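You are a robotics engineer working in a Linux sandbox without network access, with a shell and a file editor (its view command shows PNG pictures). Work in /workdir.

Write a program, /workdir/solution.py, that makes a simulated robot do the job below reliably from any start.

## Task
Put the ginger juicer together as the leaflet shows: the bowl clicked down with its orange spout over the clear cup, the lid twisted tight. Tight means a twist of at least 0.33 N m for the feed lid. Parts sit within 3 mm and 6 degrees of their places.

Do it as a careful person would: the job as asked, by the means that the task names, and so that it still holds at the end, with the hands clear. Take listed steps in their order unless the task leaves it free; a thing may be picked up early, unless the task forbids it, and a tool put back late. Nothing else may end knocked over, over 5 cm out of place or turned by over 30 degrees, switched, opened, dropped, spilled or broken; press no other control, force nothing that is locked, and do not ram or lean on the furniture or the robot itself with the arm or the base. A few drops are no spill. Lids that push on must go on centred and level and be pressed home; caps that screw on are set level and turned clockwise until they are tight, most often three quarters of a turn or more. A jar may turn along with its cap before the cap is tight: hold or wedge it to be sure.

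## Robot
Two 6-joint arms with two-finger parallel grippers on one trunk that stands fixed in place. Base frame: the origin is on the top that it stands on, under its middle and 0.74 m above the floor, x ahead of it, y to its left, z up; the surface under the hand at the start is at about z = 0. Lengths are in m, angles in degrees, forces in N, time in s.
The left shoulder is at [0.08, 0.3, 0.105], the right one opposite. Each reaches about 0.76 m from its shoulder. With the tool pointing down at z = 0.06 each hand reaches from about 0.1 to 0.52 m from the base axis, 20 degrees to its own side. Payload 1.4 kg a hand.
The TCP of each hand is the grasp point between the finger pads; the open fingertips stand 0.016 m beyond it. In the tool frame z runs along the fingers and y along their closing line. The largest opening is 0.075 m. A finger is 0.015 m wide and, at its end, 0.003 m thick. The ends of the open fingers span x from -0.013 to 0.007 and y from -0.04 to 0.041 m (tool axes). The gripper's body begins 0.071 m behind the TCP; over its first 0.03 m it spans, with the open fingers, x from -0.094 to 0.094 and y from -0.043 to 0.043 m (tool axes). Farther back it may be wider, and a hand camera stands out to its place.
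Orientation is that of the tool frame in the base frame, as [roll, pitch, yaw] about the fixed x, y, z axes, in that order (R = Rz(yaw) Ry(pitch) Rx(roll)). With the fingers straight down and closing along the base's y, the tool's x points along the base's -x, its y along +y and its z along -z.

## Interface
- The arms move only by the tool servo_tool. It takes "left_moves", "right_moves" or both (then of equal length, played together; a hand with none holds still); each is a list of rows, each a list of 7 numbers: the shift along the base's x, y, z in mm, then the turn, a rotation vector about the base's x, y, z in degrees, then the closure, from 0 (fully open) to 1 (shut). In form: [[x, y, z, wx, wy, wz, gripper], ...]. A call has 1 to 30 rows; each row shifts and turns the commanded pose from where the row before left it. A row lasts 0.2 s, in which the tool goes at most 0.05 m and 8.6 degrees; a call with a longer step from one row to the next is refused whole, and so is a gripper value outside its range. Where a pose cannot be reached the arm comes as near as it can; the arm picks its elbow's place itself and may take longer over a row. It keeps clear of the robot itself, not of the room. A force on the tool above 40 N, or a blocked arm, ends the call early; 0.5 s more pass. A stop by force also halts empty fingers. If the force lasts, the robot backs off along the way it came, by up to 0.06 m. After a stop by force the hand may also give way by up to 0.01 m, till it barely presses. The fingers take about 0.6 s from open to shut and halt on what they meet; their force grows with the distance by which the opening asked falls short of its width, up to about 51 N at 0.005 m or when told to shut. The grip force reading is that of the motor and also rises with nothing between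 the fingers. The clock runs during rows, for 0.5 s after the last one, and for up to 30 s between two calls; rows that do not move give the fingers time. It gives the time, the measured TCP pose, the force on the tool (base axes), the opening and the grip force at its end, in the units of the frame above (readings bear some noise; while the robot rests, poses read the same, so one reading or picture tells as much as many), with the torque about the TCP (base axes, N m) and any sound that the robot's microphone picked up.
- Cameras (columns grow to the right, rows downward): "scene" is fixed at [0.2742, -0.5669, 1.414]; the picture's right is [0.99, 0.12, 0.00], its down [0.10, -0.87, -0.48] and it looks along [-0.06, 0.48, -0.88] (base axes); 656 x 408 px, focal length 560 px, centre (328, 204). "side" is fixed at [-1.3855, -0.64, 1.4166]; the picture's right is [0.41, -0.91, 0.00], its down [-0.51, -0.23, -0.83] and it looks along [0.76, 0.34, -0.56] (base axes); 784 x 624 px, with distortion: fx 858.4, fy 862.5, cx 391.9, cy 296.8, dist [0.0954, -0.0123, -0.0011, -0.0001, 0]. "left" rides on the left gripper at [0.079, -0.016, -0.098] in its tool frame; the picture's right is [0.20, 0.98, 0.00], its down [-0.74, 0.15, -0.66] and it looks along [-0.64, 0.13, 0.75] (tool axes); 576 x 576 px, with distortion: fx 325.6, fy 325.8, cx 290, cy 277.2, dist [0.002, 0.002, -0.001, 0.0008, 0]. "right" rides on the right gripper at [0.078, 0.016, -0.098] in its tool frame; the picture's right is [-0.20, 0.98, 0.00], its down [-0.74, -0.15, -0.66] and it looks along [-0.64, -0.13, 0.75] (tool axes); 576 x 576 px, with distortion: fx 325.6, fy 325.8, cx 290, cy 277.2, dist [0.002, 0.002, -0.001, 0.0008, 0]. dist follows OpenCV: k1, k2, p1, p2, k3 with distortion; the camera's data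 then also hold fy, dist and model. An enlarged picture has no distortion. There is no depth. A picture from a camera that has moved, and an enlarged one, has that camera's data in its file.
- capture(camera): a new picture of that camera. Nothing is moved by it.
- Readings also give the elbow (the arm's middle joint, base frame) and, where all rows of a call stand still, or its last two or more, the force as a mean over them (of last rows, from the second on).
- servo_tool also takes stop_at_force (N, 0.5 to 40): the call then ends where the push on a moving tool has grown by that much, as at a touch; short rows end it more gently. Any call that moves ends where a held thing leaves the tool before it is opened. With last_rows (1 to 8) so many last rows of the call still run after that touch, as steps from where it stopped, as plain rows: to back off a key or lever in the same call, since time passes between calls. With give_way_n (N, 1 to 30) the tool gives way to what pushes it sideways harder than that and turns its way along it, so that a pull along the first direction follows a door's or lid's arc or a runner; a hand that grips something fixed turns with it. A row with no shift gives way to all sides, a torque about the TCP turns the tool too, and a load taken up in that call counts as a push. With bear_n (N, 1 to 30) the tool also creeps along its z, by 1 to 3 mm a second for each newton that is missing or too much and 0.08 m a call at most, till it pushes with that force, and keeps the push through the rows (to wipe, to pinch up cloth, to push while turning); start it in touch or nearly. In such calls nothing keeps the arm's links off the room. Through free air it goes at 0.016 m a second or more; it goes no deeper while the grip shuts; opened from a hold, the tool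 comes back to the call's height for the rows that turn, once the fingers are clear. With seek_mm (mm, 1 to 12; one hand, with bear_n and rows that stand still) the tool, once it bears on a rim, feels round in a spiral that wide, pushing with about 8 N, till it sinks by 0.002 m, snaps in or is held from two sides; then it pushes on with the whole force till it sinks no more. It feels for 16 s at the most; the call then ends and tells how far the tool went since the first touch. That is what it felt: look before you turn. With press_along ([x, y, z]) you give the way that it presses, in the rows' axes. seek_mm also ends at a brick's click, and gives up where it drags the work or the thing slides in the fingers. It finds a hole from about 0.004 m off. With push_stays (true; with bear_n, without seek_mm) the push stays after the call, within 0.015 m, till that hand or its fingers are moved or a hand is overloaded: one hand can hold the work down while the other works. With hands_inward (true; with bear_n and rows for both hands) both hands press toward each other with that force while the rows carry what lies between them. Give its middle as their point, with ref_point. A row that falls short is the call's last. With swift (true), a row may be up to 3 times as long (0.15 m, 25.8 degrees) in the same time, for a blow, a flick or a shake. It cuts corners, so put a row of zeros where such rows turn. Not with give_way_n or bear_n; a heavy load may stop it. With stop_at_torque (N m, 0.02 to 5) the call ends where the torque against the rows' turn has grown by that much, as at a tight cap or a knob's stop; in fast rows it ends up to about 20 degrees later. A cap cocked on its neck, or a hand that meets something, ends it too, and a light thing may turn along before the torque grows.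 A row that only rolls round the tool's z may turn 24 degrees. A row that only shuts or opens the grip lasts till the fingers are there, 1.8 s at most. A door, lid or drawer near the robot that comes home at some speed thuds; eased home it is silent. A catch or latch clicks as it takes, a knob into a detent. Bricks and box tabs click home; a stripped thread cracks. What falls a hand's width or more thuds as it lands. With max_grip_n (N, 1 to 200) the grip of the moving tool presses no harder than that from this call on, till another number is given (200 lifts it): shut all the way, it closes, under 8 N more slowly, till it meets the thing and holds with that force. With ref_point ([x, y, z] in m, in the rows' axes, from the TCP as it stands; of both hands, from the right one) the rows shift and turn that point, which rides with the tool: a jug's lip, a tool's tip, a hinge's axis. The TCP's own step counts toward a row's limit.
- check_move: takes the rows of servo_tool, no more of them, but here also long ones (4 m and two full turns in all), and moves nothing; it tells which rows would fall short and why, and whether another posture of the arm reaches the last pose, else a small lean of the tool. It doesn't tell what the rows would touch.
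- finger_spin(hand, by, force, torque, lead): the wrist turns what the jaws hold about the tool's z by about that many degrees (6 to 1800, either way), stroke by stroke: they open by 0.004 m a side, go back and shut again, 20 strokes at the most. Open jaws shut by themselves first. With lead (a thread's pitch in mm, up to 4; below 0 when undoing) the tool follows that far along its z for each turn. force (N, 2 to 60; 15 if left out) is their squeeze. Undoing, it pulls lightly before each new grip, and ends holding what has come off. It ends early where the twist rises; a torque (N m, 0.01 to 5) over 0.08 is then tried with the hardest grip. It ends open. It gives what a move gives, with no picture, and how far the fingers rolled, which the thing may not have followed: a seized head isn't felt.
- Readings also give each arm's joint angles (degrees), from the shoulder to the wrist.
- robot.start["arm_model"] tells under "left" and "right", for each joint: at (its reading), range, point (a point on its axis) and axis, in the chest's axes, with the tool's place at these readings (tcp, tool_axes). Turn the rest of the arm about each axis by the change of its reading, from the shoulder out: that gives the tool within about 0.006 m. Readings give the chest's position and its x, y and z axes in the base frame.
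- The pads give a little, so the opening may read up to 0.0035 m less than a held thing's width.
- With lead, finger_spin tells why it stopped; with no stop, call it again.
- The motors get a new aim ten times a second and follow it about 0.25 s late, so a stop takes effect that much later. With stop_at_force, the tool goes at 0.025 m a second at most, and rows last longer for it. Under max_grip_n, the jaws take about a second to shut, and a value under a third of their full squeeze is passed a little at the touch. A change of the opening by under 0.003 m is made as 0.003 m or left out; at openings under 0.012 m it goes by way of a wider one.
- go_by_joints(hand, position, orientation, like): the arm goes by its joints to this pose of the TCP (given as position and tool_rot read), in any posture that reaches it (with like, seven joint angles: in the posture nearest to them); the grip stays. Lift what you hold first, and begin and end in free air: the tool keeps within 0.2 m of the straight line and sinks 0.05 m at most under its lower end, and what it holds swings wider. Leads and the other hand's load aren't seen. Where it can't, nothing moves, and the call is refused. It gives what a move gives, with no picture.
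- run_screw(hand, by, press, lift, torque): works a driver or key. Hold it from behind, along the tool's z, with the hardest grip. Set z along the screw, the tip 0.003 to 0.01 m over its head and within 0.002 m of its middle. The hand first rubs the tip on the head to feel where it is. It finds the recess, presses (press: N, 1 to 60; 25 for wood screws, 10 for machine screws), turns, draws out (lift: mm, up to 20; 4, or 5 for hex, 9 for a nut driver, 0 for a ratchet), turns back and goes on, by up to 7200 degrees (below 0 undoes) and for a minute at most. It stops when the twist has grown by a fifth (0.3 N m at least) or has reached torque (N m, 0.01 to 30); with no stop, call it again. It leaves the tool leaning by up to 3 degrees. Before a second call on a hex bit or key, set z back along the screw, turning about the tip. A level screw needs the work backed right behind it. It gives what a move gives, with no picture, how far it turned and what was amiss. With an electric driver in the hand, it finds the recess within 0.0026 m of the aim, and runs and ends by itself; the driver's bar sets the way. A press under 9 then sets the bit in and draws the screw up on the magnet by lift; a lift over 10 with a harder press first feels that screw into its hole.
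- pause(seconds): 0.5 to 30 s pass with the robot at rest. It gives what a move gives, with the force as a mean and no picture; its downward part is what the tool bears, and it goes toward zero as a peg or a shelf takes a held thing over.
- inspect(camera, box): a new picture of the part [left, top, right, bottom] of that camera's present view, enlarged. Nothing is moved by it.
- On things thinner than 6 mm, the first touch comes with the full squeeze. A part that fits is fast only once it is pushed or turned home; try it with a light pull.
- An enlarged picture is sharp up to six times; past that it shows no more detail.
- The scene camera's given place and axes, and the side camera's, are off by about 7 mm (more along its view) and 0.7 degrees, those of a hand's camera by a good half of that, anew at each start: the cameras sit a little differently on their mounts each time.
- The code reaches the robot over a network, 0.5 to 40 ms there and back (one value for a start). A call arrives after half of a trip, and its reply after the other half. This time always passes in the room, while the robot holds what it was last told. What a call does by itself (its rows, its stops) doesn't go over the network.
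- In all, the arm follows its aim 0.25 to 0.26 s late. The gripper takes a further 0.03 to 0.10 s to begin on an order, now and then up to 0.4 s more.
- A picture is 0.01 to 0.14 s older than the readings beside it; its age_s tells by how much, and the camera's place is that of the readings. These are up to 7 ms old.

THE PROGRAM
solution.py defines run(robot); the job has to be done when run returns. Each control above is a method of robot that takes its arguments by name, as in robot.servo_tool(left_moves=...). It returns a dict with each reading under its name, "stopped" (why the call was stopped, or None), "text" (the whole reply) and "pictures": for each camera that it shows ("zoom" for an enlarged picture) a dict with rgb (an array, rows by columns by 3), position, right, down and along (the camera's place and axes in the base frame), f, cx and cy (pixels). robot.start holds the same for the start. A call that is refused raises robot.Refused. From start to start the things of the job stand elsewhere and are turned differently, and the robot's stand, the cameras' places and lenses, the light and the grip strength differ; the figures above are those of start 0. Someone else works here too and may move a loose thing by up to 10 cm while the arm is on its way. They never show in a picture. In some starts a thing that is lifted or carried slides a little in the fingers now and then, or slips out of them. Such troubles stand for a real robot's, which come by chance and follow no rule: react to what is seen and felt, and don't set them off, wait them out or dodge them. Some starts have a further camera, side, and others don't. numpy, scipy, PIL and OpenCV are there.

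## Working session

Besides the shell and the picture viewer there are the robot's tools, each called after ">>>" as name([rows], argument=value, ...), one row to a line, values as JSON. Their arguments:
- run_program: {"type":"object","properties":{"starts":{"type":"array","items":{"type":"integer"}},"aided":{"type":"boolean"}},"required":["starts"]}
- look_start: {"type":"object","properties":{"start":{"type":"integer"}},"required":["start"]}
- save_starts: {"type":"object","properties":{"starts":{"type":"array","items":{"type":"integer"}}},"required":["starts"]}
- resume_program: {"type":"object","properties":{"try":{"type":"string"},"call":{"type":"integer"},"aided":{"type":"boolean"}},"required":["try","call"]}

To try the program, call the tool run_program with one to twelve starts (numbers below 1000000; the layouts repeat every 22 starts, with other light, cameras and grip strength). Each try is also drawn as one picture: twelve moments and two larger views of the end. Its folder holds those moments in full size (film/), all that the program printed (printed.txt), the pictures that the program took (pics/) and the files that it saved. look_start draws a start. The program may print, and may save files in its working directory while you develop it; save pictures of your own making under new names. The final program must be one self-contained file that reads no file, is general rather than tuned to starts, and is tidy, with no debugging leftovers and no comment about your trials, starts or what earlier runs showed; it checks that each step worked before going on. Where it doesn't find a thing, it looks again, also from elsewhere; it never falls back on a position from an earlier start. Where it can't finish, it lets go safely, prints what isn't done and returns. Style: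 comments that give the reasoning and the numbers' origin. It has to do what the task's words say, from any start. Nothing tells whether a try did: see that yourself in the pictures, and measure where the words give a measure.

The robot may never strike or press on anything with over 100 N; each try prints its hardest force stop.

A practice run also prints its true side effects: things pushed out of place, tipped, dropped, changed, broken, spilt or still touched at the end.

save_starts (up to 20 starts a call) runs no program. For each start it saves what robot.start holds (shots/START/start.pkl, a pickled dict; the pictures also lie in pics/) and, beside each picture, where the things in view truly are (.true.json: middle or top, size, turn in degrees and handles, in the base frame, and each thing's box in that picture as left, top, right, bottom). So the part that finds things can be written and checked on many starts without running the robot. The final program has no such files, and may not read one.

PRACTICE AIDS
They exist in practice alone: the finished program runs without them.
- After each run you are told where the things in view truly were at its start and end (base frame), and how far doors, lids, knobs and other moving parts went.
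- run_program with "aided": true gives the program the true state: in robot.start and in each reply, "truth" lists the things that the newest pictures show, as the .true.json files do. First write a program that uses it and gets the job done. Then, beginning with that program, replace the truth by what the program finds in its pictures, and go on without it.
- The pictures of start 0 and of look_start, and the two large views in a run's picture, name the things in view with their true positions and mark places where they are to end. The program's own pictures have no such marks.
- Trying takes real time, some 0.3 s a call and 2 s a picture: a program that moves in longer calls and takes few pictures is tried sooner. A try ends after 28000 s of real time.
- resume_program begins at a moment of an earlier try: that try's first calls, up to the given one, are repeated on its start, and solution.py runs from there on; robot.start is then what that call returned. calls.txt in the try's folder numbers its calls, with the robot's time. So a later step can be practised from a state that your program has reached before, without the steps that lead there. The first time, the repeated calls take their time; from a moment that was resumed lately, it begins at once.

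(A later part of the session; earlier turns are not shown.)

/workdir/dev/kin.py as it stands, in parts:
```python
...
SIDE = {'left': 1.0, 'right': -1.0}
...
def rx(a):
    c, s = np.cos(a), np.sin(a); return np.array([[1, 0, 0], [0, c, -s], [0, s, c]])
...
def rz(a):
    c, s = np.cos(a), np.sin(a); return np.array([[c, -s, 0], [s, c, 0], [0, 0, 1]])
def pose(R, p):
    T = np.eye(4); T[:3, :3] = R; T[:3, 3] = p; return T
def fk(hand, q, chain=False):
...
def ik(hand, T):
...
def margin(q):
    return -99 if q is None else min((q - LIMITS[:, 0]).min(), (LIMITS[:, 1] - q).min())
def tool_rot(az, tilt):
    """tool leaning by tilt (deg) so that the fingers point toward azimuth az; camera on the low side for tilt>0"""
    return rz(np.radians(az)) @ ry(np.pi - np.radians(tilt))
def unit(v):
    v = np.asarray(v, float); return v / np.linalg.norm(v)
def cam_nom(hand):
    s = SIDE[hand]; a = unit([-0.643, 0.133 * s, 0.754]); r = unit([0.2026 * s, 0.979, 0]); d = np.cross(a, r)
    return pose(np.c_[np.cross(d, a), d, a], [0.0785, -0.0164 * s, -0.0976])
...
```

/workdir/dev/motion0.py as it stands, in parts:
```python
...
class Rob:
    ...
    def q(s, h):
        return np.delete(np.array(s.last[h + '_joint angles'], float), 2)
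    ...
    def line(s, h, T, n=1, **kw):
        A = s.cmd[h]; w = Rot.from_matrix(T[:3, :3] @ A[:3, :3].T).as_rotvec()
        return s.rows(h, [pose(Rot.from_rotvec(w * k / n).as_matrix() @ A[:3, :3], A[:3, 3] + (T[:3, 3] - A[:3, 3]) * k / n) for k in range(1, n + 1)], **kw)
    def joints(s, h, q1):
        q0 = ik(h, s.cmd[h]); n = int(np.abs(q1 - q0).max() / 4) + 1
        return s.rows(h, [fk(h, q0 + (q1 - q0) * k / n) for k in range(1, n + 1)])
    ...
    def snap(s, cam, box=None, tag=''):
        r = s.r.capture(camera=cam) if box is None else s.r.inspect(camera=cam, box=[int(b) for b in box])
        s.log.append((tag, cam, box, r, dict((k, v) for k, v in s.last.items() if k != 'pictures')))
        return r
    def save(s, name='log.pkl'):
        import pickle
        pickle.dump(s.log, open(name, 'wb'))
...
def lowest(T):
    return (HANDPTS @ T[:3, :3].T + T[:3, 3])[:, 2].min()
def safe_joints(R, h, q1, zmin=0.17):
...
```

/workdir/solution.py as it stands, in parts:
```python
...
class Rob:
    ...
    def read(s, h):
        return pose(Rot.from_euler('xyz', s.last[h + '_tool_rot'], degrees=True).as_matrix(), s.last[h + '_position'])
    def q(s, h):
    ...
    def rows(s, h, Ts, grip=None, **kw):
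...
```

View /tmp/a.png

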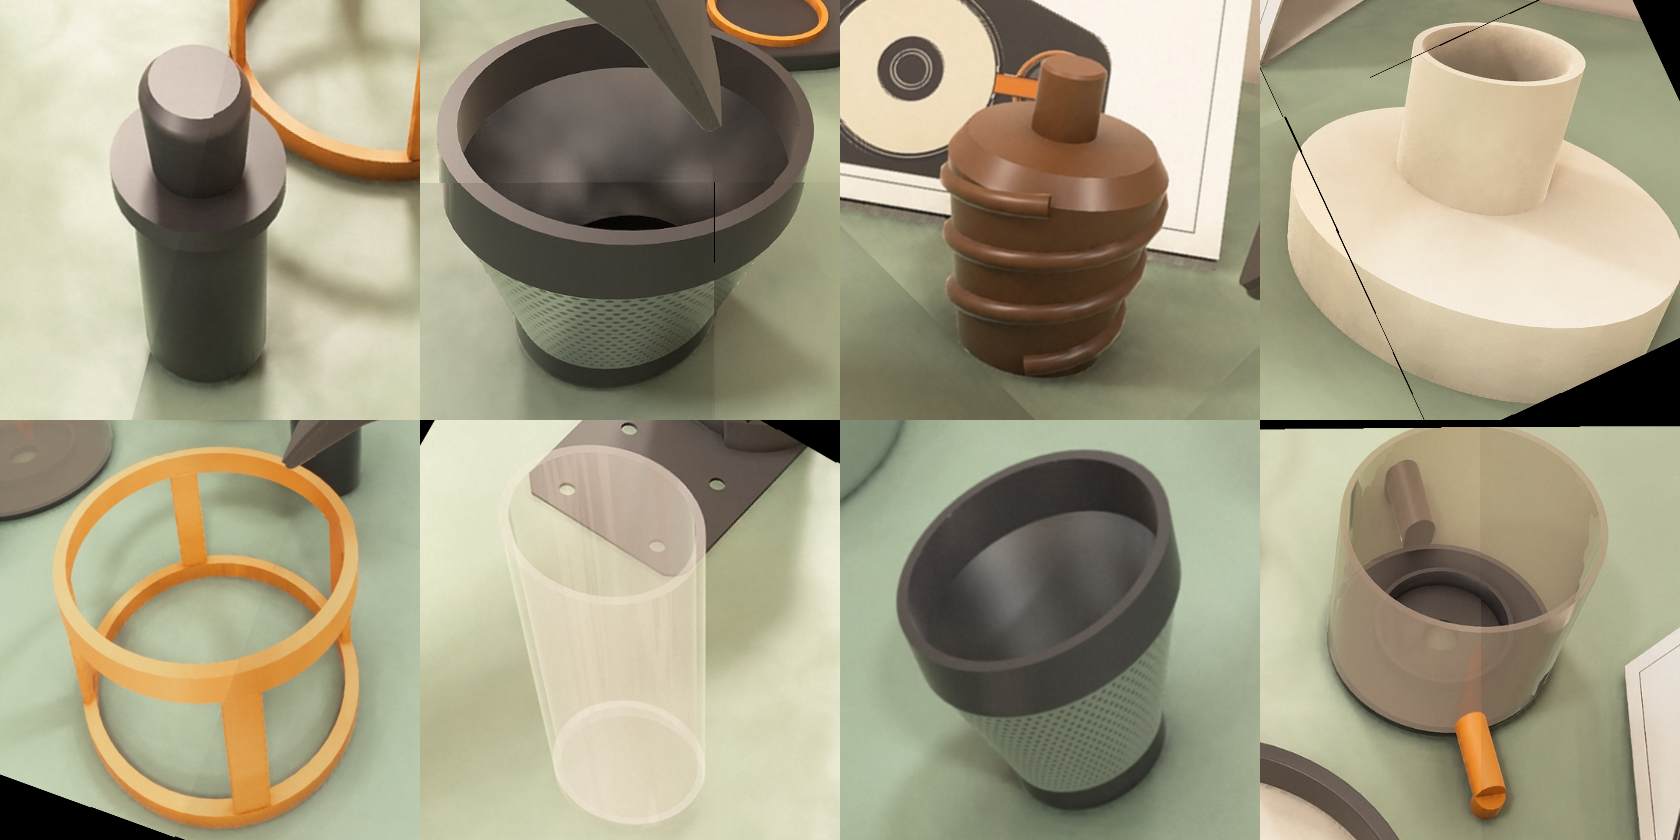

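```bash
cd /workdir/dev
cat > vis.py <<'EOF'
import cv2
from kin import *
def inv(T):
    return pose(T[:3, :3].T, -T[:3, :3].T @ T[:3, 3])
def xf(T, P):
    return np.asarray(P) @ T[:3, :3].T + T[:3, 3]
def twist(v):
    return pose(Rot.from_rotvec(v[3:]).as_matrix(), v[:3])
def shift(x, y, z):
    return pose(np.eye(3), [x, y, z])
class Solid:
    """profile (r, z) in mm, counter-clockwise (outside first, going up)"""
    def __init__(self, profile, at=None, clear=False, gaps=None, quiet=(), smooth=()):
        self.P = np.array(profile, float) / 1000; self.at = np.eye(4) if at is None else at
        self.clear, self.gaps, self.quiet, self.smooth = clear, gaps, quiet, smooth
    def normals(self):
        d = np.roll(self.P, -1, 0) - self.P
        return np.c_[d[:, 1], -d[:, 0]] / np.maximum(np.linalg.norm(d, axis=1), 1e-9)[:, None]
    def edges(self, eye, step):
        eye = xf(inv(self.at), eye); N = self.normals(); n = len(self.P)
        rho, az = np.hypot(eye[0], eye[1]), np.arctan2(eye[1], eye[0]); rows = []
        for i, (r, z) in enumerate(self.P):
            j = (i + 1) % n; r1, z1 = self.P[j]
            if r > 0 and i not in self.quiet:
                m = max(12, int(2 * np.pi * r / step)); a = (np.arange(m) + 0.37 * i) * 2 * np.pi / m
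                o = N[i] + N[i - 1]; o = o / np.linalg.norm(o); one = np.ones(m)
                rows.append(np.c_[r * one, z * one, a, 0 * one, 0 * one, one, o[0] * one, o[1] * one, i * one, 0 * one])
            if N[i, 0] > 0.2 and i not in self.smooth and rho > 1e-4:
                c = (N[i, 0] * r - N[i, 1] * (eye[2] - z)) / (N[i, 0] * rho)
                if abs(c) < 0.98:
                    L = np.hypot(r1 - r, z1 - z); m = max(1, round(L / step)); u = (np.arange(m) + 0.5) / m; one = np.ones(m)
                    for a in (az + np.arccos(c), az - np.arccos(c)):
                        rows.append(np.c_[r + u * (r1 - r), z + u * (z1 - z), a * one, (r1 - r) / L * one, (z1 - z) / L * one, 0 * one, N[i, 0] * one, N[i, 1] * one, i * one, u])
        E = np.vstack(rows) if rows else np.zeros((0, 10))
        if self.gaps: E = E[np.abs(E[:, 0] * np.sin(E[:, 2])) > self.gaps]
        r, z, a, tr, tz, ta, nr, nz = E[:, :8].T; c, s = np.cos(a), np.sin(a); R = self.at[:3, :3].T
        return (xf(self.at, np.c_[r * c, r * s, z]), np.c_[tr * c - ta * s, tr * s + ta * c, tz] @ R, np.c_[nr * c, nr * s, nz] @ R, E[:, [8, 9, 2]])
    def hides(self, X, eye):
        A = inv(self.at); X = xf(A, X); D = xf(A, eye) - X
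        x, y, z = X.T[:, :, None]; dx, dy, dz = D.T[:, :, None]
        (r0, z0), (r1, z1) = self.P.T, np.roll(self.P, -1, 0).T
        z1 = np.where(np.abs(z1 - z0) < 2e-5, z0 + 2e-5, z1)
        k = (r1 - r0) / (z1 - z0); e = r0 + k * (z - z0); f = k * dz
        a = dx * dx + dy * dy - f * f; b = x * dx + y * dy - e * f; c = x * x + y * y - e * e
        disc = b * b - a * c; root = np.sqrt(np.maximum(disc, 0)); hit = np.zeros(len(X), bool)
        for sg in (-1, 1):
            t = (-b + sg * root) / np.where(a == 0, 1e-12, a); u = (z + t * dz - z0) / (z1 - z0)
            hit |= ((disc > 0) & (t > 0) & (t < 1) & (u >= 0) & (u <= 1)).any(1)
        return hit
class View:
    def __init__(self, pic):
        self.rgb = pic['rgb']; self.h, self.w = self.rgb.shape[:2]
        R = np.c_[pic['right'], pic['down'], pic['along']]; U, _, Vt = np.linalg.svd(R)
        self.read = pose(U @ Vt, pic['position']); self.T = self.read.copy()
        self.f = np.array([pic['f'], pic.get('fy', pic['f'])]); self.c = np.array([pic['cx'], pic['cy']]) - OFF
        self.dist = np.array(pic.get('dist', np.zeros(5)), float)
        self.img = cv2.GaussianBlur(self.rgb.astype(np.float32), (0, 0), 0.8)
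        self.free = np.ones((self.h, self.w), np.uint8); self._maps = {}
    def project(self, X):
        """camera-frame points -> pixels"""
        p = X[..., :2] / np.maximum(X[..., 2:], 1e-3)
        if self.dist.any():
            k1, k2, p1, p2, _ = self.dist; x, y = p[..., 0], p[..., 1]; r2 = np.minimum(x * x + y * y, 4); g = 1 + k1 * r2 + k2 * r2 * r2
            p = np.stack([x * g + 2 * p1 * x * y + p2 * (r2 + 2 * x * x), y * g + p1 * (r2 + 2 * y * y) + 2 * p2 * x * y], -1)
        return p * self.f + self.c
    def sees(self, uv, m=3):
        u, v = uv[..., 0], uv[..., 1]
        ok = (u > m) & (u < self.w - 1 - m) & (v > m) & (v < self.h - 1 - m)
        return ok & (self.free[np.clip(v, 0, self.h - 1).astype(int), np.clip(u, 0, self.w - 1).astype(int)] > 0)
    def field(self, blur):
        if blur not in self._maps:
            gx, gy = (cv2.Sobel(self.img, cv2.CV_32F, a, 1 - a, scale=1 / 8) for a in (1, 0))
            xx, xy, yy = (gx * gx).sum(2), (gx * gy).sum(2), (gy * gy).sum(2)
            F = np.dstack([xx - yy, 2 * xy]) / (xx + yy + 3.0 ** 2)[..., None]
            self._maps[blur] = cv2.GaussianBlur(F, (0, 0), blur)
        return self._maps[blur]
OFF = 0.5
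def sample(img, uv):
    sh = uv.shape[:-1]; flat = uv.reshape(-1, 2).astype(np.float32); n = len(flat)
    flat = np.vstack([flat, np.zeros((-n % 1024, 2), np.float32)]).reshape(-1, 1024, 2)
    out = cv2.remap(img, flat, None, cv2.INTER_LINEAR, borderMode=cv2.BORDER_REPLICATE)
    return out.reshape(-1, img.shape[2])[:n].reshape(*sh, -1)
def image_normals(X, D):
    t = D[..., :2] * X[..., 2:] - X[..., :2] * D[..., 2:]
    t = t / np.maximum(np.linalg.norm(t, axis=-1, keepdims=True), 1e-12)
    return np.stack([t[..., 1], -t[..., 0]], -1)
def peaks(view, uv, n, reach):
    """strength of edges along the normals: offsets (N,K), strengths (N,K)"""
    s = np.arange(-reach - 2, reach + 2.01, 1.0); t = np.c_[-n[:, 1], n[:, 0]]
    P = uv[:, None, None] + s[None, :, None, None] * n[:, None, None] + np.array([-1.5, 0, 1.5])[None, None, :, None] * t[:, None, None]
    I = sample(view.img, P); m = I.mean(2)
    g = np.linalg.norm(m[:, 2:] - m[:, :-2], axis=2) / 2
    cross = np.linalg.norm(I[:, 2:-2, 2] - I[:, 2:-2, 0], axis=2) / 3
    a, b, c = g[:, :-2], g[:, 1:-1], g[:, 2:]
    top = (b > a) & (b >= c) & (cross < 0.5 * b)
    off = s[2:-2] + 0.5 * (a - c) / np.minimum(a - 2 * b + c, -1e-6) * top
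    return off, np.where(top, b, 0)
EOF
cat > geo0.py <<'EOF'
from vis import *
def tube(ro, ri, z0, z1, **k): return Solid([(ro, z0), (ro, z1), (ri, z1), (ri, z0)], **k)
def cup(clear): return [Solid([(0,0),(26,0),(28.4,80),(26.2,80),(24,3),(0,3)], clear=clear)]
G = {
 'pulp cup': cup(False), 'juice cup': cup(True),
 'wiper cage': [tube(54,49.5,0,7), tube(54,49.5,60,70)],
 'cone strainer': [Solid([(8,0),(30,0),(30,8),(45,62),(47,62),(47,80),(42,80),(42,62),(27,8),(27,4),(8,4)], quiet=(0,3))],
 'juicer auger': [Solid([(0,0),(24,0),(30,55),(25,62),(9,64),(9,82),(0,82)], smooth=(1,))],
 'juicer pusher': [Solid([(0,0),(19,0),(19,53),(24,53),(24,59),(13,59),(14,80),(11,83),(0,83)], quiet=(2,))],
 'feed lid': [Solid([(59,0),(62.5,0),(62.5,36),(24,50),(24,100),(21,100),(21,46),(59,33)], quiet=(0,7))],
 'juicer bowl': [tube(58,55,4,66,clear=True, quiet=(0,3)), Solid([(9,0),(58,0),(58,4),(35,4),(35,12),(32,12),(32,4),(9,4)],quiet=(0,3,6))],
 'juicer base': [Solid([(0,12),(68,12),(66,118),(0,118)]), tube(66,59.5,118,128,gaps=0.016,quiet=(0,)), tube(31,27.5,12,17,at=shift(.1,0,0)), tube(31,27.5,12,17,at=shift(-.1,0,0))],
}
EOF
cat > meas.py <<'EOF'
import pickle, sys, json
from geo0 import *
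np.set_printoptions(precision=2, suppress=True, linewidth=200)
M=pickle.load(open('m8.pkl','rb')); M={k:v for k,v in M.items() if k[0]!='g'}
TR={t['name']:t for f in ('scene','side','left','right') for t in json.load(open(f'../shots/8/pics/000_{f}.true.json'))['things']}
PO={n:pose(rz(np.radians(TR[n]['yaw'])),[*TR[n]['centre'][:2],0]) for n in G}
GRIP={'left':np.array([(190,195),(212,205),(195,330),(300,440),(355,400),(365,235),(392,228),(480,350),(576,440),(576,576),(0,576),(0,345),(100,270)])}
GRIP['right']=GRIP['left']*[-1,1]+[580,0]
def mk(p,hand,box):
    v=View(p); k=v.f[0]/325.6
    cv2.fillPoly(v.free,[((GRIP[hand]-[290,277.2])*k+v.c).astype(np.int32)],0); v.free=cv2.erode(v.free,np.ones((int(8*k),)*2,np.uint8)); return v
def scene_edges(T,step,names=None):
    eye=T[:3,3]; out=[]
    for n in names or G:
        e=xf(inv(PO[n]),eye)
        for si,s in enumerate(G[n]):
            X,D,N,I=s.edges(e,step*np.linalg.norm(e)/0.3)
            out.append((xf(PO[n],X),D@PO[n][:3,:3].T,N@PO[n][:3,:3].T,np.c_[np.full(len(X),list(G).index(n)),np.full(len(X),si),I]))
    X,D,N,I=map(np.vstack,zip(*out)); Y=X+N*0.0004; Y[:,2]=np.maximum(Y[:,2],1e-4); hid=np.zeros(len(X),bool)
    for n in G:
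        A=inv(PO[n])
        for s in G[n]:
            if not s.clear: hid|=s.hides(xf(A,Y),xf(A,eye))
    ok=~hid&(xf(inv(T),X)[:,2]>0.03)
    return X[ok],D[ok],I[ok]
def draw(v,T,step=0.003):
    im=v.rgb[...,::-1].copy(); X,D,I=scene_edges(T,step); uv=v.project(xf(inv(T),X))
    for p in uv[v.sees(uv)]: cv2.circle(im,(int(p[0]*8),int(p[1]*8)),8,(255,0,255),-1,cv2.LINE_AA,3)
    return im
if __name__=='__main__':
    from scipy.optimize import minimize
    COR={}; ims=[]
    for k,m in M.items():
        v=mk(m['full'],m['hand'],None); X,D,I=scene_edges(v.read,0.006); Xc=xf(inv(v.read),X); Dc=D@v.read[:3,:3]
        def score(p,blur):
            A=twist(np.r_[p[:3]*0.003,p[3:]*0.01]); Y=xf(A,Xc); uv=v.project(Y); n=image_normals(Y,Dc@A[:3,:3].T); F=sample(v.field(blur),uv)
            return -(v.sees(uv)*(F[:,0]*(n[:,0]**2-n[:,1]**2)+F[:,1]*2*n[:,0]*n[:,1])).sum()/len(uv)+1e-4*(p[:3]**2).sum()
        g=np.arange(-10,10.1,1.4); c=sorted([(score(np.array([0,0,0,a,b,d]),4),a,b,d) for a in g for b in g for d in np.arange(-9,9.1,3)])
        best=None
        for s0 in c[:4]:
            p=np.r_[0,0,0,s0[1:]]
            for b in (4,2,1): r=minimize(score,p,args=(b,),method='Powell',options=dict(xtol=.05,ftol=1e-3)); p=r.x
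            if best is None or r.fun<best.fun: best=r
        p=best.x; T=v.read@inv(twist(np.r_[p[:3]*0.003,p[3:]*0.01])); COR[k]=T@inv(v.read)
        print(k,round(best.fun,2),(T[:3,3]-v.read[:3,3])*1000,np.degrees(Rot.from_matrix(COR[k][:3,:3]).as_rotvec()))
        ims.append(draw(v,T,0.006)[:400])
    pickle.dump(COR,open('cor8.pkl','wb'))
    cv2.imwrite('/tmp/a.png',np.vstack([np.hstack(ims[i:i+3]) for i in (0,3,6)]))
EOF
time python3 meas.py
```

```text
left0 -0.28 [-5.97  3.05 11.2 ] [ 1.33 -1.78  0.1 ]
left1 -0.28 [-14.6    0.79  12.78] [-0.86 -2.84  0.72]
left2 -0.46 [-13.2    8.04  10.05] [-0.23 -3.27  0.62]
left4 -0.27 [-10.95   6.76  10.22] [-0.41 -2.67  0.17]
left5 -0.27 [-14.34  -1.71   9.47] [-2.17 -1.27  0.68]
right0 -0.21 [-2.46 -2.3  -1.56] [0.6  0.35 0.81]
right1 -0.27 [-2.26  0.52 -2.03] [-1.3  -0.33  0.2 ]
right2 -0.38 [ 0.2  -0.83  1.76] [-0.4   1.28  0.77]
right4 -0.24 [-4.33 -4.31 -2.85] [-1.53  0.46  0.52]
right5 -0.36 [-3.46  3.06 -1.1 ] [-1.22 -0.9   0.93]
real	0m8.344s
user	0m8.389s
sys	0m0.104s
```

View /tmp/a.png

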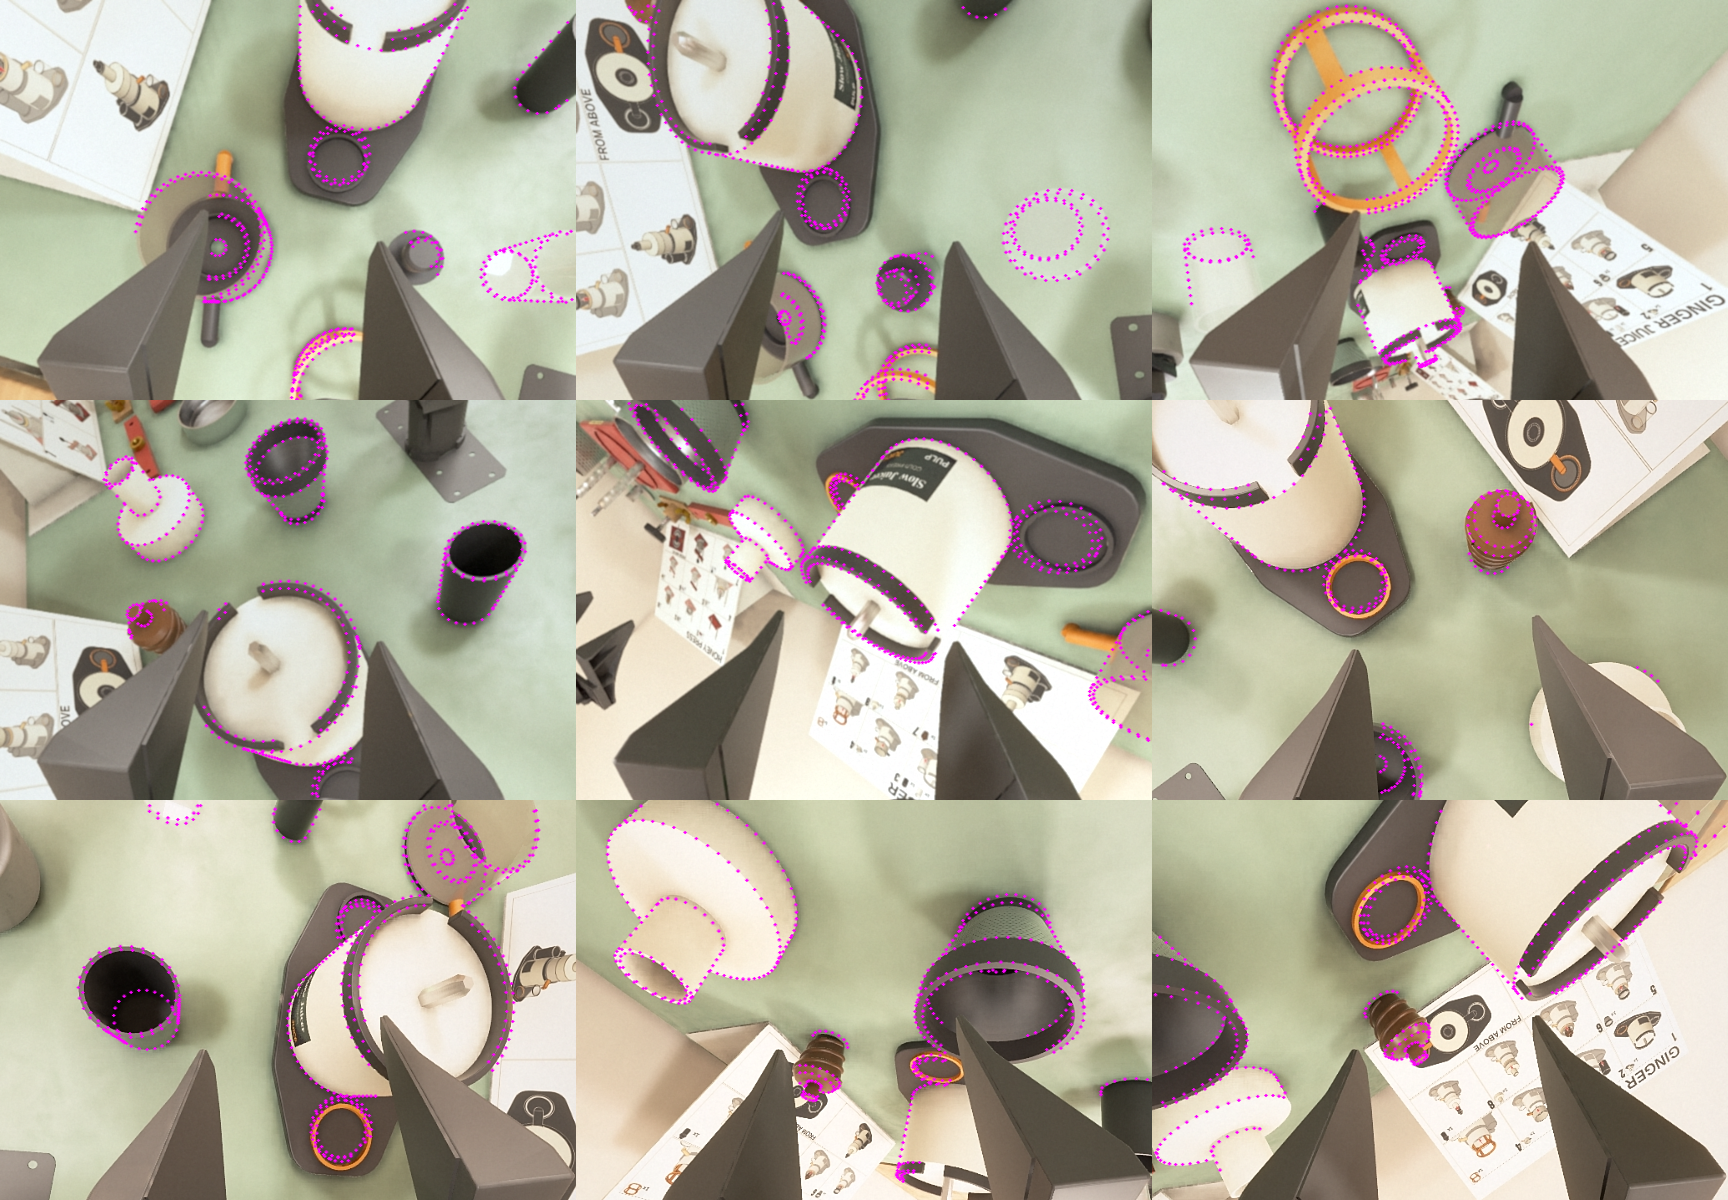

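```bash
cd /workdir/dev; cat > ba.py <<'EOF'
from meas import *
import meas, scipy.sparse as sp
COR=pickle.load(open('cor8.pkl','rb'))
G['juicer base'][:]=[Solid([(0,14),(70,14),(67,118),(0,118)]), tube(66,60,118.1,127,gaps=0.017,quiet=(0,)), tube(31,27.5,14.1,19,at=shift(.106,0,0)), tube(31,27.5,14.1,19,at=shift(-.106,0,0))]
views={k:[mk(p,m['hand'],b) for b,p in m['tiles']] for k,m in M.items()}
names=list(G); par={}; prior=[]
def P(key,sig):
    if key not in par: par[key]=len(par); prior.append(sig)
    return par[key]
vid={}
for n in names:
    gn='cup' if 'cup' in n else n
    for si,s in enumerate(G[n]):
        for vi,(r,z) in enumerate(s.P):
            top=abs(z-TR[n]['size'][2])<1e-4
            vid[n,si,vi]=(P((gn,'r',round(r*1e3,2)),1e-9 if r==0 else .004),P((gn,'z',round(z*1e3,2)),1e-9 if z==0 else .0003 if top else .004))
    P((n,'x'),.0003);P((n,'y'),.0003)
P(('ring',),.004)
for k in M:
    for j in range(6): P((k,j),.02 if j<3 else .05)
prior=np.array(prior); tot=np.zeros(len(par))
for it,(reach,sg) in enumerate([(14,7),(14,6),(12,5),(10,4),(8,3),(8,2.5),(6,2),(5,1.5),(4,1.2),(4,1),(3,1),(3,.8),(3,.8)]):
    H=np.diag(1/prior**2); g=-tot/prior**2; res=[]; cnt=np.zeros(len(par))
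    for k,vs in views.items():
        X,D,I=scene_edges(COR[k]@vs[-1].read,0.002)
        for v in vs:
            T=COR[k]@v.read; Xc=xf(inv(T),X); uv=v.project(Xc); ok=v.sees(uv,8)
            if ok.sum()<5: continue
            x,xc,i,u=X[ok],Xc[ok],I[ok],uv[ok]; n=image_normals(xc,D[ok]@T[:3,:3])
            off,st=peaks(v,u,n,reach); w=(st**2/(st**2+4**2))*np.exp(-off**2/(2*sg**2)); b=w.argmax(1); ar=np.arange(len(b))
            e=off[ar,b]; w=w[ar,b]; res.append(np.c_[e,w])
            a=v.f[0]/xc[:,2:]*np.c_[n,-(n*xc[:,:2]).sum(1)/xc[:,2]]@T[:3,:3].T
            J=np.zeros((len(x),len(par))); J[:,par[k,0]:par[k,0]+6]=-np.c_[a,np.cross(x-T[:3,3],a)]
            for r in range(len(x)):
                nm=names[int(i[r,0])]; si=int(i[r,1]); s=G[nm][si]; vi=int(i[r,2]); uu=i[r,3]; rad=PO[nm][:3,:3]@[np.cos(i[r,4]),np.sin(i[r,4]),0]
                J[r,par[nm,'x']]=a[r,0];J[r,par[nm,'y']]=a[r,1]
                for vv,ww in ((vi,1-uu),((vi+1)%len(s.P),uu)):
                    pr,pz=vid[nm,si,vv]; J[r,pr]+=ww*(a[r]@rad); J[r,pz]+=ww*a[r,2]
                if nm=='juicer base' and si>=2: J[r,par['ring',]]=(a[r]@PO[nm][:3,0])*(1 if si==2 else -1)
            W=w/(3*sg)**2; H+=J.T@(J*W[:,None]); g+=J.T@(W*e); cnt+=(J!=0).T@w
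    d=np.linalg.solve(H,g); tot+=d
    for (n,si,vi),(pr,pz) in vid.items(): G[n][si].P[vi]+=d[pr],d[pz]
    for n in names: PO[n][:2,3]+=d[par[n,'x']],d[par[n,'y']]
    G['juicer base'][2].at[0,3]+=d[par['ring',]];G['juicer base'][3].at[0,3]-=d[par['ring',]]
    for k in M:
        c=(COR[k]@views[k][-1].read)[:3,3]; COR[k]=shift(*c)@twist(d[par[k,0]:par[k,0]+6])@shift(*-c)@COR[k]
    r=np.vstack(res); print(it,len(r),r[:,1].mean().round(3),np.sqrt((r[:,0]**2*r[:,1]).sum()/r[:,1].sum()).round(2))
sd=np.sqrt(np.diag(np.linalg.inv(H)))
last=None
for k,j in par.items():
    if len(k)==3 and k[2]:
        if k[0]!=last: print('\n'+k[0],end=': '); last=k[0]
        print(f'{k[1]}{k[2]:g}->{k[2]+tot[j]*1e3:.2f}({sd[j]*1e3:.2f})',end=' ')
print('\nring',G['juicer base'][2].at[0,3]); print({n:(PO[n][:2,3]*1000).round(1).tolist() for n in names})
for k in M:
    T=views[k][-1].read; print(k,((COR[k]@T)[:3,3]-T[:3,3])*1000,np.degrees(Rot.from_matrix(COR[k][:3,:3]).as_rotvec()))
pickle.dump((COR,PO,{n:[(s.P,s.at) for s in G[n]] for n in G}),open('ba8.pkl','wb'))
EOF
time python3 ba.py
```

```text
0 14950 0.779 3.23
1 15397 0.817 2.3
2 14919 0.83 1.72
3 15508 0.797 1.58
4 15366 0.781 1.3
5 14971 0.759 1.15
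6 15561 0.705 1.01
7 15575 0.656 0.83
8 15614 0.62 0.7
9 15697 0.593 0.6
10 15804 0.603 0.59
11 15892 0.566 0.49
12 15943 0.586 0.48

cup: r26->25.74(0.06) r28.4->28.49(0.04) z80->79.90(0.13) r26.2->25.72(0.04) r24->23.56(0.09) z3->1.74(0.26) 
wiper cage: r54->53.75(0.05) z7->7.99(0.11) r49.5->48.90(0.05) z60->60.20(0.14) z70->70.11(0.13) 
cone strainer: r8->9.14(0.32) r30->29.88(0.10) z8->10.45(0.18) r45->46.34(0.15) z62->61.82(0.11) r47->47.01(0.05) z80->79.82(0.10) r42->42.94(0.05) r27->27.09(0.15) z4->2.51(1.68) 
juicer auger: r24->23.12(0.28) r30->30.36(0.09) z55->53.81(0.17) r25->25.91(0.09) z62->60.86(0.15) r9->8.85(0.10) z64->62.77(0.26) z82->81.70(0.20) 
juicer pusher: r19->19.03(0.12) z53->54.99(0.34) r24->24.08(0.07) z59->60.93(0.20) r13->12.94(0.17) r14->14.37(0.10) z80->80.42(0.24) r11->11.94(0.10) z83->83.01(0.16) 
feed lid: r59->59.00(4.00) r62.5->62.45(0.06) z36->36.54(0.11) r24->24.19(0.05) z50->46.56(0.15) z100->99.97(0.11) r21->21.28(0.11) z46->46.00(4.00) z33->33.00(4.00) 
juicer bowl: r58->57.94(0.05) z4->4.83(0.13) z66->65.85(0.10) r55->54.89(0.06) r9->9.40(0.16) r35->34.58(0.12) z12->10.66(0.17) r32->33.44(0.16) 
juicer base: z14->12.05(0.14) r70->68.20(0.06) r67->64.87(0.05) z118->114.96(0.11) r66->64.67(0.04) z118.1->118.15(0.28) z127->127.56(0.10) r60->59.44(0.04) r31->31.49(0.03) z14.1->15.84(0.11) z19->15.86(0.10) r27.5->28.01(0.04) 
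ring 0.1079975591211012
{'pulp cup': [140.7, -83.4], 'juice cup': [130.3, 120.3], 'wiper cage': [261.9, 270.4], 'cone strainer': [238.5, -314.2], 'juicer auger': [464.4, -208.5], 'juicer pusher': [241.5, 140.2], 'feed lid': [433.8, -416.1], 'juicer bowl': [429.9, 170.1], 'juicer base': [330.0, -55.0]}
left0 [-12.19   8.2   10.59] [ 0.28 -2.74  0.44]
left1 [-12.12   2.82  12.29] [-1.22 -2.45  0.59]
left2 [-13.38   6.58   9.73] [-0.04 -3.36  0.65]
left4 [-10.85   7.23   8.47] [-0.66 -2.43  0.41]
left5 [-13.97  -0.47   8.43] [-2.28 -1.58  0.49]
right0 [-1.85  6.46 -0.82] [-1.08  0.34  0.87]
right1 [-2.05  0.08 -2.17] [-1.3  -0.2   0.23]
right2 [ 1.67 -0.75  2.62] [-0.68  1.52  1.  ]
right4 [-2.99 -5.33 -3.69] [-1.53  0.48  0.64]
right5 [-3.16  2.72 -0.11] [-1.27 -0.52  0.63]
real	0m5.111s
user	0m9.643s
sys	0m0.212s
```

```bash
cd /workdir/dev
cat > e3.py <<'EOF'
def run(robot):
    import pickle
    R = Rob(robot); rng = np.random.default_rng(1)
    base = [t for t in robot.start['truth'] if t['name'] == 'juicer base'][0]['centre']
    park = {}
    for h in SIDE:
        T = pose(tool_rot(0, 25), [0.36, 0.3 * SIDE[h], 0.25]); R.line(h, T, 6)
        park[h] = ik(h, pose(tool_rot(25 * SIDE[h], 35), [0.33, 0.42 * SIDE[h], 0.28])); R.joints(h, park[h])
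    D = []
    def rec(h, tag): D.append((tag, h, ik(h, R.cmd[h]), {k: v for k, v in R.last.items() if k not in ('pictures', 'text')}))
    for h in SIDE:
        for i in range(4):
            R.last = robot.pause(seconds=1.0); rec(h, 'creep')
        x = 0
        for d in [.5] * 8 + [-.5] * 16 + [.25] * 24:
            x += d; R.rows(h, [fk(h, park[h] + x)] * 4); rec(h, 'ramp')
        R.last = robot.pause(seconds=10.0); rec(h, 'creep')
    for h in SIDE:
        n = 0
        while n < 18:
            az = rng.uniform(0, 2 * np.pi); el = rng.uniform(0.4, 1.4); d = rng.uniform(0.2, 0.36)
            at = np.array([base[0], base[1], 0.08]); e = at + d * np.array([np.cos(el) * np.cos(az), np.cos(el) * np.sin(az), np.sin(el)])
            a = unit(at - e); r = unit(np.cross(a, rng.normal(size=3)))
            T = pose(np.c_[r, np.cross(a, r), a] @ rx(-0.3), e) @ np.linalg.inv(cam_nom(h)); q = ik(h, T)
            if margin(q) < 6 or q[2] < 30 or lowest(T) < 0.185 or T[0, 3] > 0.48 or q[1] < -50: continue
            if not safe_joints(R, h, q, 0.185): continue
            R.rows(h, [R.cmd[h]] * 5); rec(h, 'view'); R.snap(h, tag=h); n += 1
        safe_joints(R, h, park[h], 0.185)
    R.save(); pickle.dump(D, open('dyn.pkl', 'wb'))
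EOF
cat kin.py motion0.py e3.py > ../solution.py
```

```text
(no output)
```

>>> run_program(starts=[3,9,10], aided=true)

```text
start 3: the program ran to its end; ended at 422 s after 237 calls; force stops 0; side effects: none; picture: runs/005_start3/film.png
truly, at the start (base frame, m): pulp cup middle [0.102, -0.172, 0.04], turned -23.0 degrees; juice cup middle [0.161, 0.034, 0.04], turned -139.0 degrees; wiper cage middle [0.253, 0.343, 0.035], turned 155.0 degrees; cone strainer middle [0.27, -0.205, 0.04], turned -90.0 degrees; juicer auger middle [0.464, -0.098, 0.041], turned -85.0 degrees; juicer pusher middle [0.155, 0.16, 0.042], turned -96.0 degrees; juicer bowl middle [0.418, 0.3, 0.033], turned -82.0 degrees; feed lid middle [0.419, -0.234, 0.05], turned -67.0 degrees; drip pan middle [0.281, -0.496, 0.015], turned -65.0 degrees; cross bar middle [0.44, -0.52, 0.012], turned -87.0 degrees; juicer base middle [0.33, 0.045, 0.076], turned -90.0 degrees; juicer leaflet middle [0.619, 0.045, 0.133], turned -90.0 degrees; honey press frame middle [0.33, -0.705, 0.08], turned -90.0 degrees
truly, at the end (base frame, m): pulp cup middle [0.102, -0.172, 0.04], turned -23.0 degrees; juice cup middle [0.161, 0.034, 0.04], turned -139.0 degrees; wiper cage middle [0.253, 0.343, 0.035], turned 155.0 degrees; cone strainer middle [0.27, -0.205, 0.04], turned -90.0 degrees; juicer auger middle [0.464, -0.098, 0.041], turned -85.0 degrees; juicer pusher middle [0.155, 0.16, 0.042], turned -96.0 degrees; juicer bowl middle [0.418, 0.3, 0.033], turned -82.0 degrees; feed lid middle [0.419, -0.234, 0.05], turned -67.0 degrees; drip pan middle [0.281, -0.496, 0.015], turned -65.0 degrees; cross bar middle [0.44, -0.52, 0.012], turned -87.0 degrees; honey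 press frame middle [0.33, -0.705, 0.08], turned -90.0 degrees; walnut tray middle [0.22, 0.7, 0.014], turned -90.0 degrees; juicer base middle [0.33, 0.045, 0.076], turned -90.0 degrees; spindle rest middle [0.462, -0.735, 0.02], turned -90.0 degrees; honey press leaflet middle [0.619, -0.705, 0.133], turned -90.0 degrees

start 9: the program ran to its end; ended at 451 s after 238 calls; force stops 0; side effects: none; picture: runs/005_start9/film.png
truly, at the start (base frame, m): pulp cup middle [0.251, -0.056, 0.04], turned 169.0 degrees; juice cup middle [0.182, 0.133, 0.04], turned -101.0 degrees; wiper cage middle [0.248, 0.421, 0.035], turned 75.0 degrees; cone strainer middle [0.171, -0.17, 0.04], turned -75.0 degrees; juicer auger middle [0.465, 0.084, 0.041], turned 178.0 degrees; juicer pusher middle [0.138, -0.051, 0.042], turned 81.0 degrees; juicer bowl middle [0.424, 0.385, 0.033], turned -80.0 degrees; feed lid middle [0.402, -0.11, 0.05], turned 129.0 degrees; juicer base middle [0.33, 0.145, 0.076], turned -90.0 degrees; cross bar middle [0.44, -0.42, 0.012], turned -87.0 degrees; drip pan middle [0.281, -0.396, 0.015], turned -65.0 degrees; juicer leaflet middle [0.619, 0.145, 0.133], turned -90.0 degrees; honey press frame middle [0.33, -0.605, 0.08], turned -90.0 degrees; spindle rest middle [0.462, -0.635, 0.02], turned -90.0 degrees; honey press leaflet middle [0.619, -0.605, 0.133], turned -90.0 degrees
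truly, at the end (base frame, m): pulp cup middle [0.251, -0.056, 0.04], turned 169.0 degrees; juice cup middle [0.182, 0.133, 0.04], turned -101.0 degrees; wiper cage middle [0.248, 0.421, 0.035], turned 75.0 degrees; cone strainer middle [0.171, -0.17, 0.04], turned -75.0 degrees; juicer auger middle [0.465, 0.084, 0.041], turned 178.0 degrees; juicer pusher middle [0.138, -0.051, 0.042], turned 81.0 degrees; juicer bowl middle [0.424, 0.385, 0.033], turned -80.0 degrees; feed lid middle [0.402, -0.11, 0.05], turned 129.0 degrees; drip pan middle [0.281, -0.396, 0.015], turned -65.0 degrees; cross bar middle [0.44, -0.42, 0.012], turned -87.0 degrees; honey press frame middle [0.33, -0.605, 0.08], turned -90.0 degrees; juicer base middle [0.33, 0.145, 0.076], turned -90.0 degrees; spindle rest middle [0.462, -0.635, 0.02], turned -90.0 degrees; honey press leaflet middle [0.619, -0.605, 0.133], turned -90.0 degrees; juicer leaflet middle [0.619, 0.145, 0.133], turned -90.0 degrees

start 10: the program ran to its end; ended at 423 s after 237 calls; force stops 0; side effects: none; picture: runs/005_start10/film.png
truly, at the start (base frame, m): pulp cup middle [0.36, -0.17, 0.04], turned -89.0 degrees; juice cup middle [0.175, 0.116, 0.04], turned -105.0 degrees; wiper cage middle [0.281, 0.304, 0.035], turned -84.0 degrees; cone strainer middle [0.27, -0.205, 0.04], turned -90.0 degrees; juicer auger middle [0.464, -0.091, 0.041], turned -77.0 degrees; juicer pusher middle [0.113, -0.114, 0.042], turned 124.0 degrees; juicer bowl middle [0.441, 0.297, 0.033], turned -90.0 degrees; feed lid middle [0.457, -0.291, 0.05], turned -102.0 degrees; drip pan middle [0.281, -0.496, 0.015], turned -65.0 degrees; cross bar middle [0.44, -0.52, 0.012], turned -87.0 degrees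; juicer base middle [0.33, 0.045, 0.076], turned -90.0 degrees; juicer leaflet middle [0.619, 0.045, 0.133], turned -90.0 degrees; honey press frame middle [0.33, -0.705, 0.08], turned -90.0 degrees
truly, at the end (base frame, m): pulp cup middle [0.36, -0.17, 0.04], turned -89.0 degrees; juice cup middle [0.175, 0.116, 0.04], turned -105.0 degrees; wiper cage middle [0.281, 0.304, 0.035], turned -84.0 degrees; cone strainer middle [0.27, -0.205, 0.04], turned -90.0 degrees; juicer auger middle [0.464, -0.091, 0.041], turned -77.0 degrees; juicer pusher middle [0.113, -0.114, 0.042], turned 124.0 degrees; juicer bowl middle [0.441, 0.297, 0.033], turned -90.0 degrees; feed lid middle [0.457, -0.291, 0.05], turned -102.0 degrees; drip pan middle [0.281, -0.496, 0.015], turned -65.0 degrees; cross bar middle [0.44, -0.52, 0.012], turned -87.0 degrees; honey press frame middle [0.33, -0.705, 0.08], turned -90.0 degrees; walnut tray middle [0.22, 0.7, 0.014], turned -90.0 degrees; spindle rest middle [0.462, -0.735, 0.02], turned -90.0 degrees; honey press leaflet middle [0.619, -0.705, 0.133], turned -90.0 degrees; juicer base middle [0.33, 0.045, 0.076], turned -90.0 degrees
```

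```bash
ls /workdir/runs
```

```text
002_start0
003_start7
004_start8
005_start10
005_start3
005_start9
```

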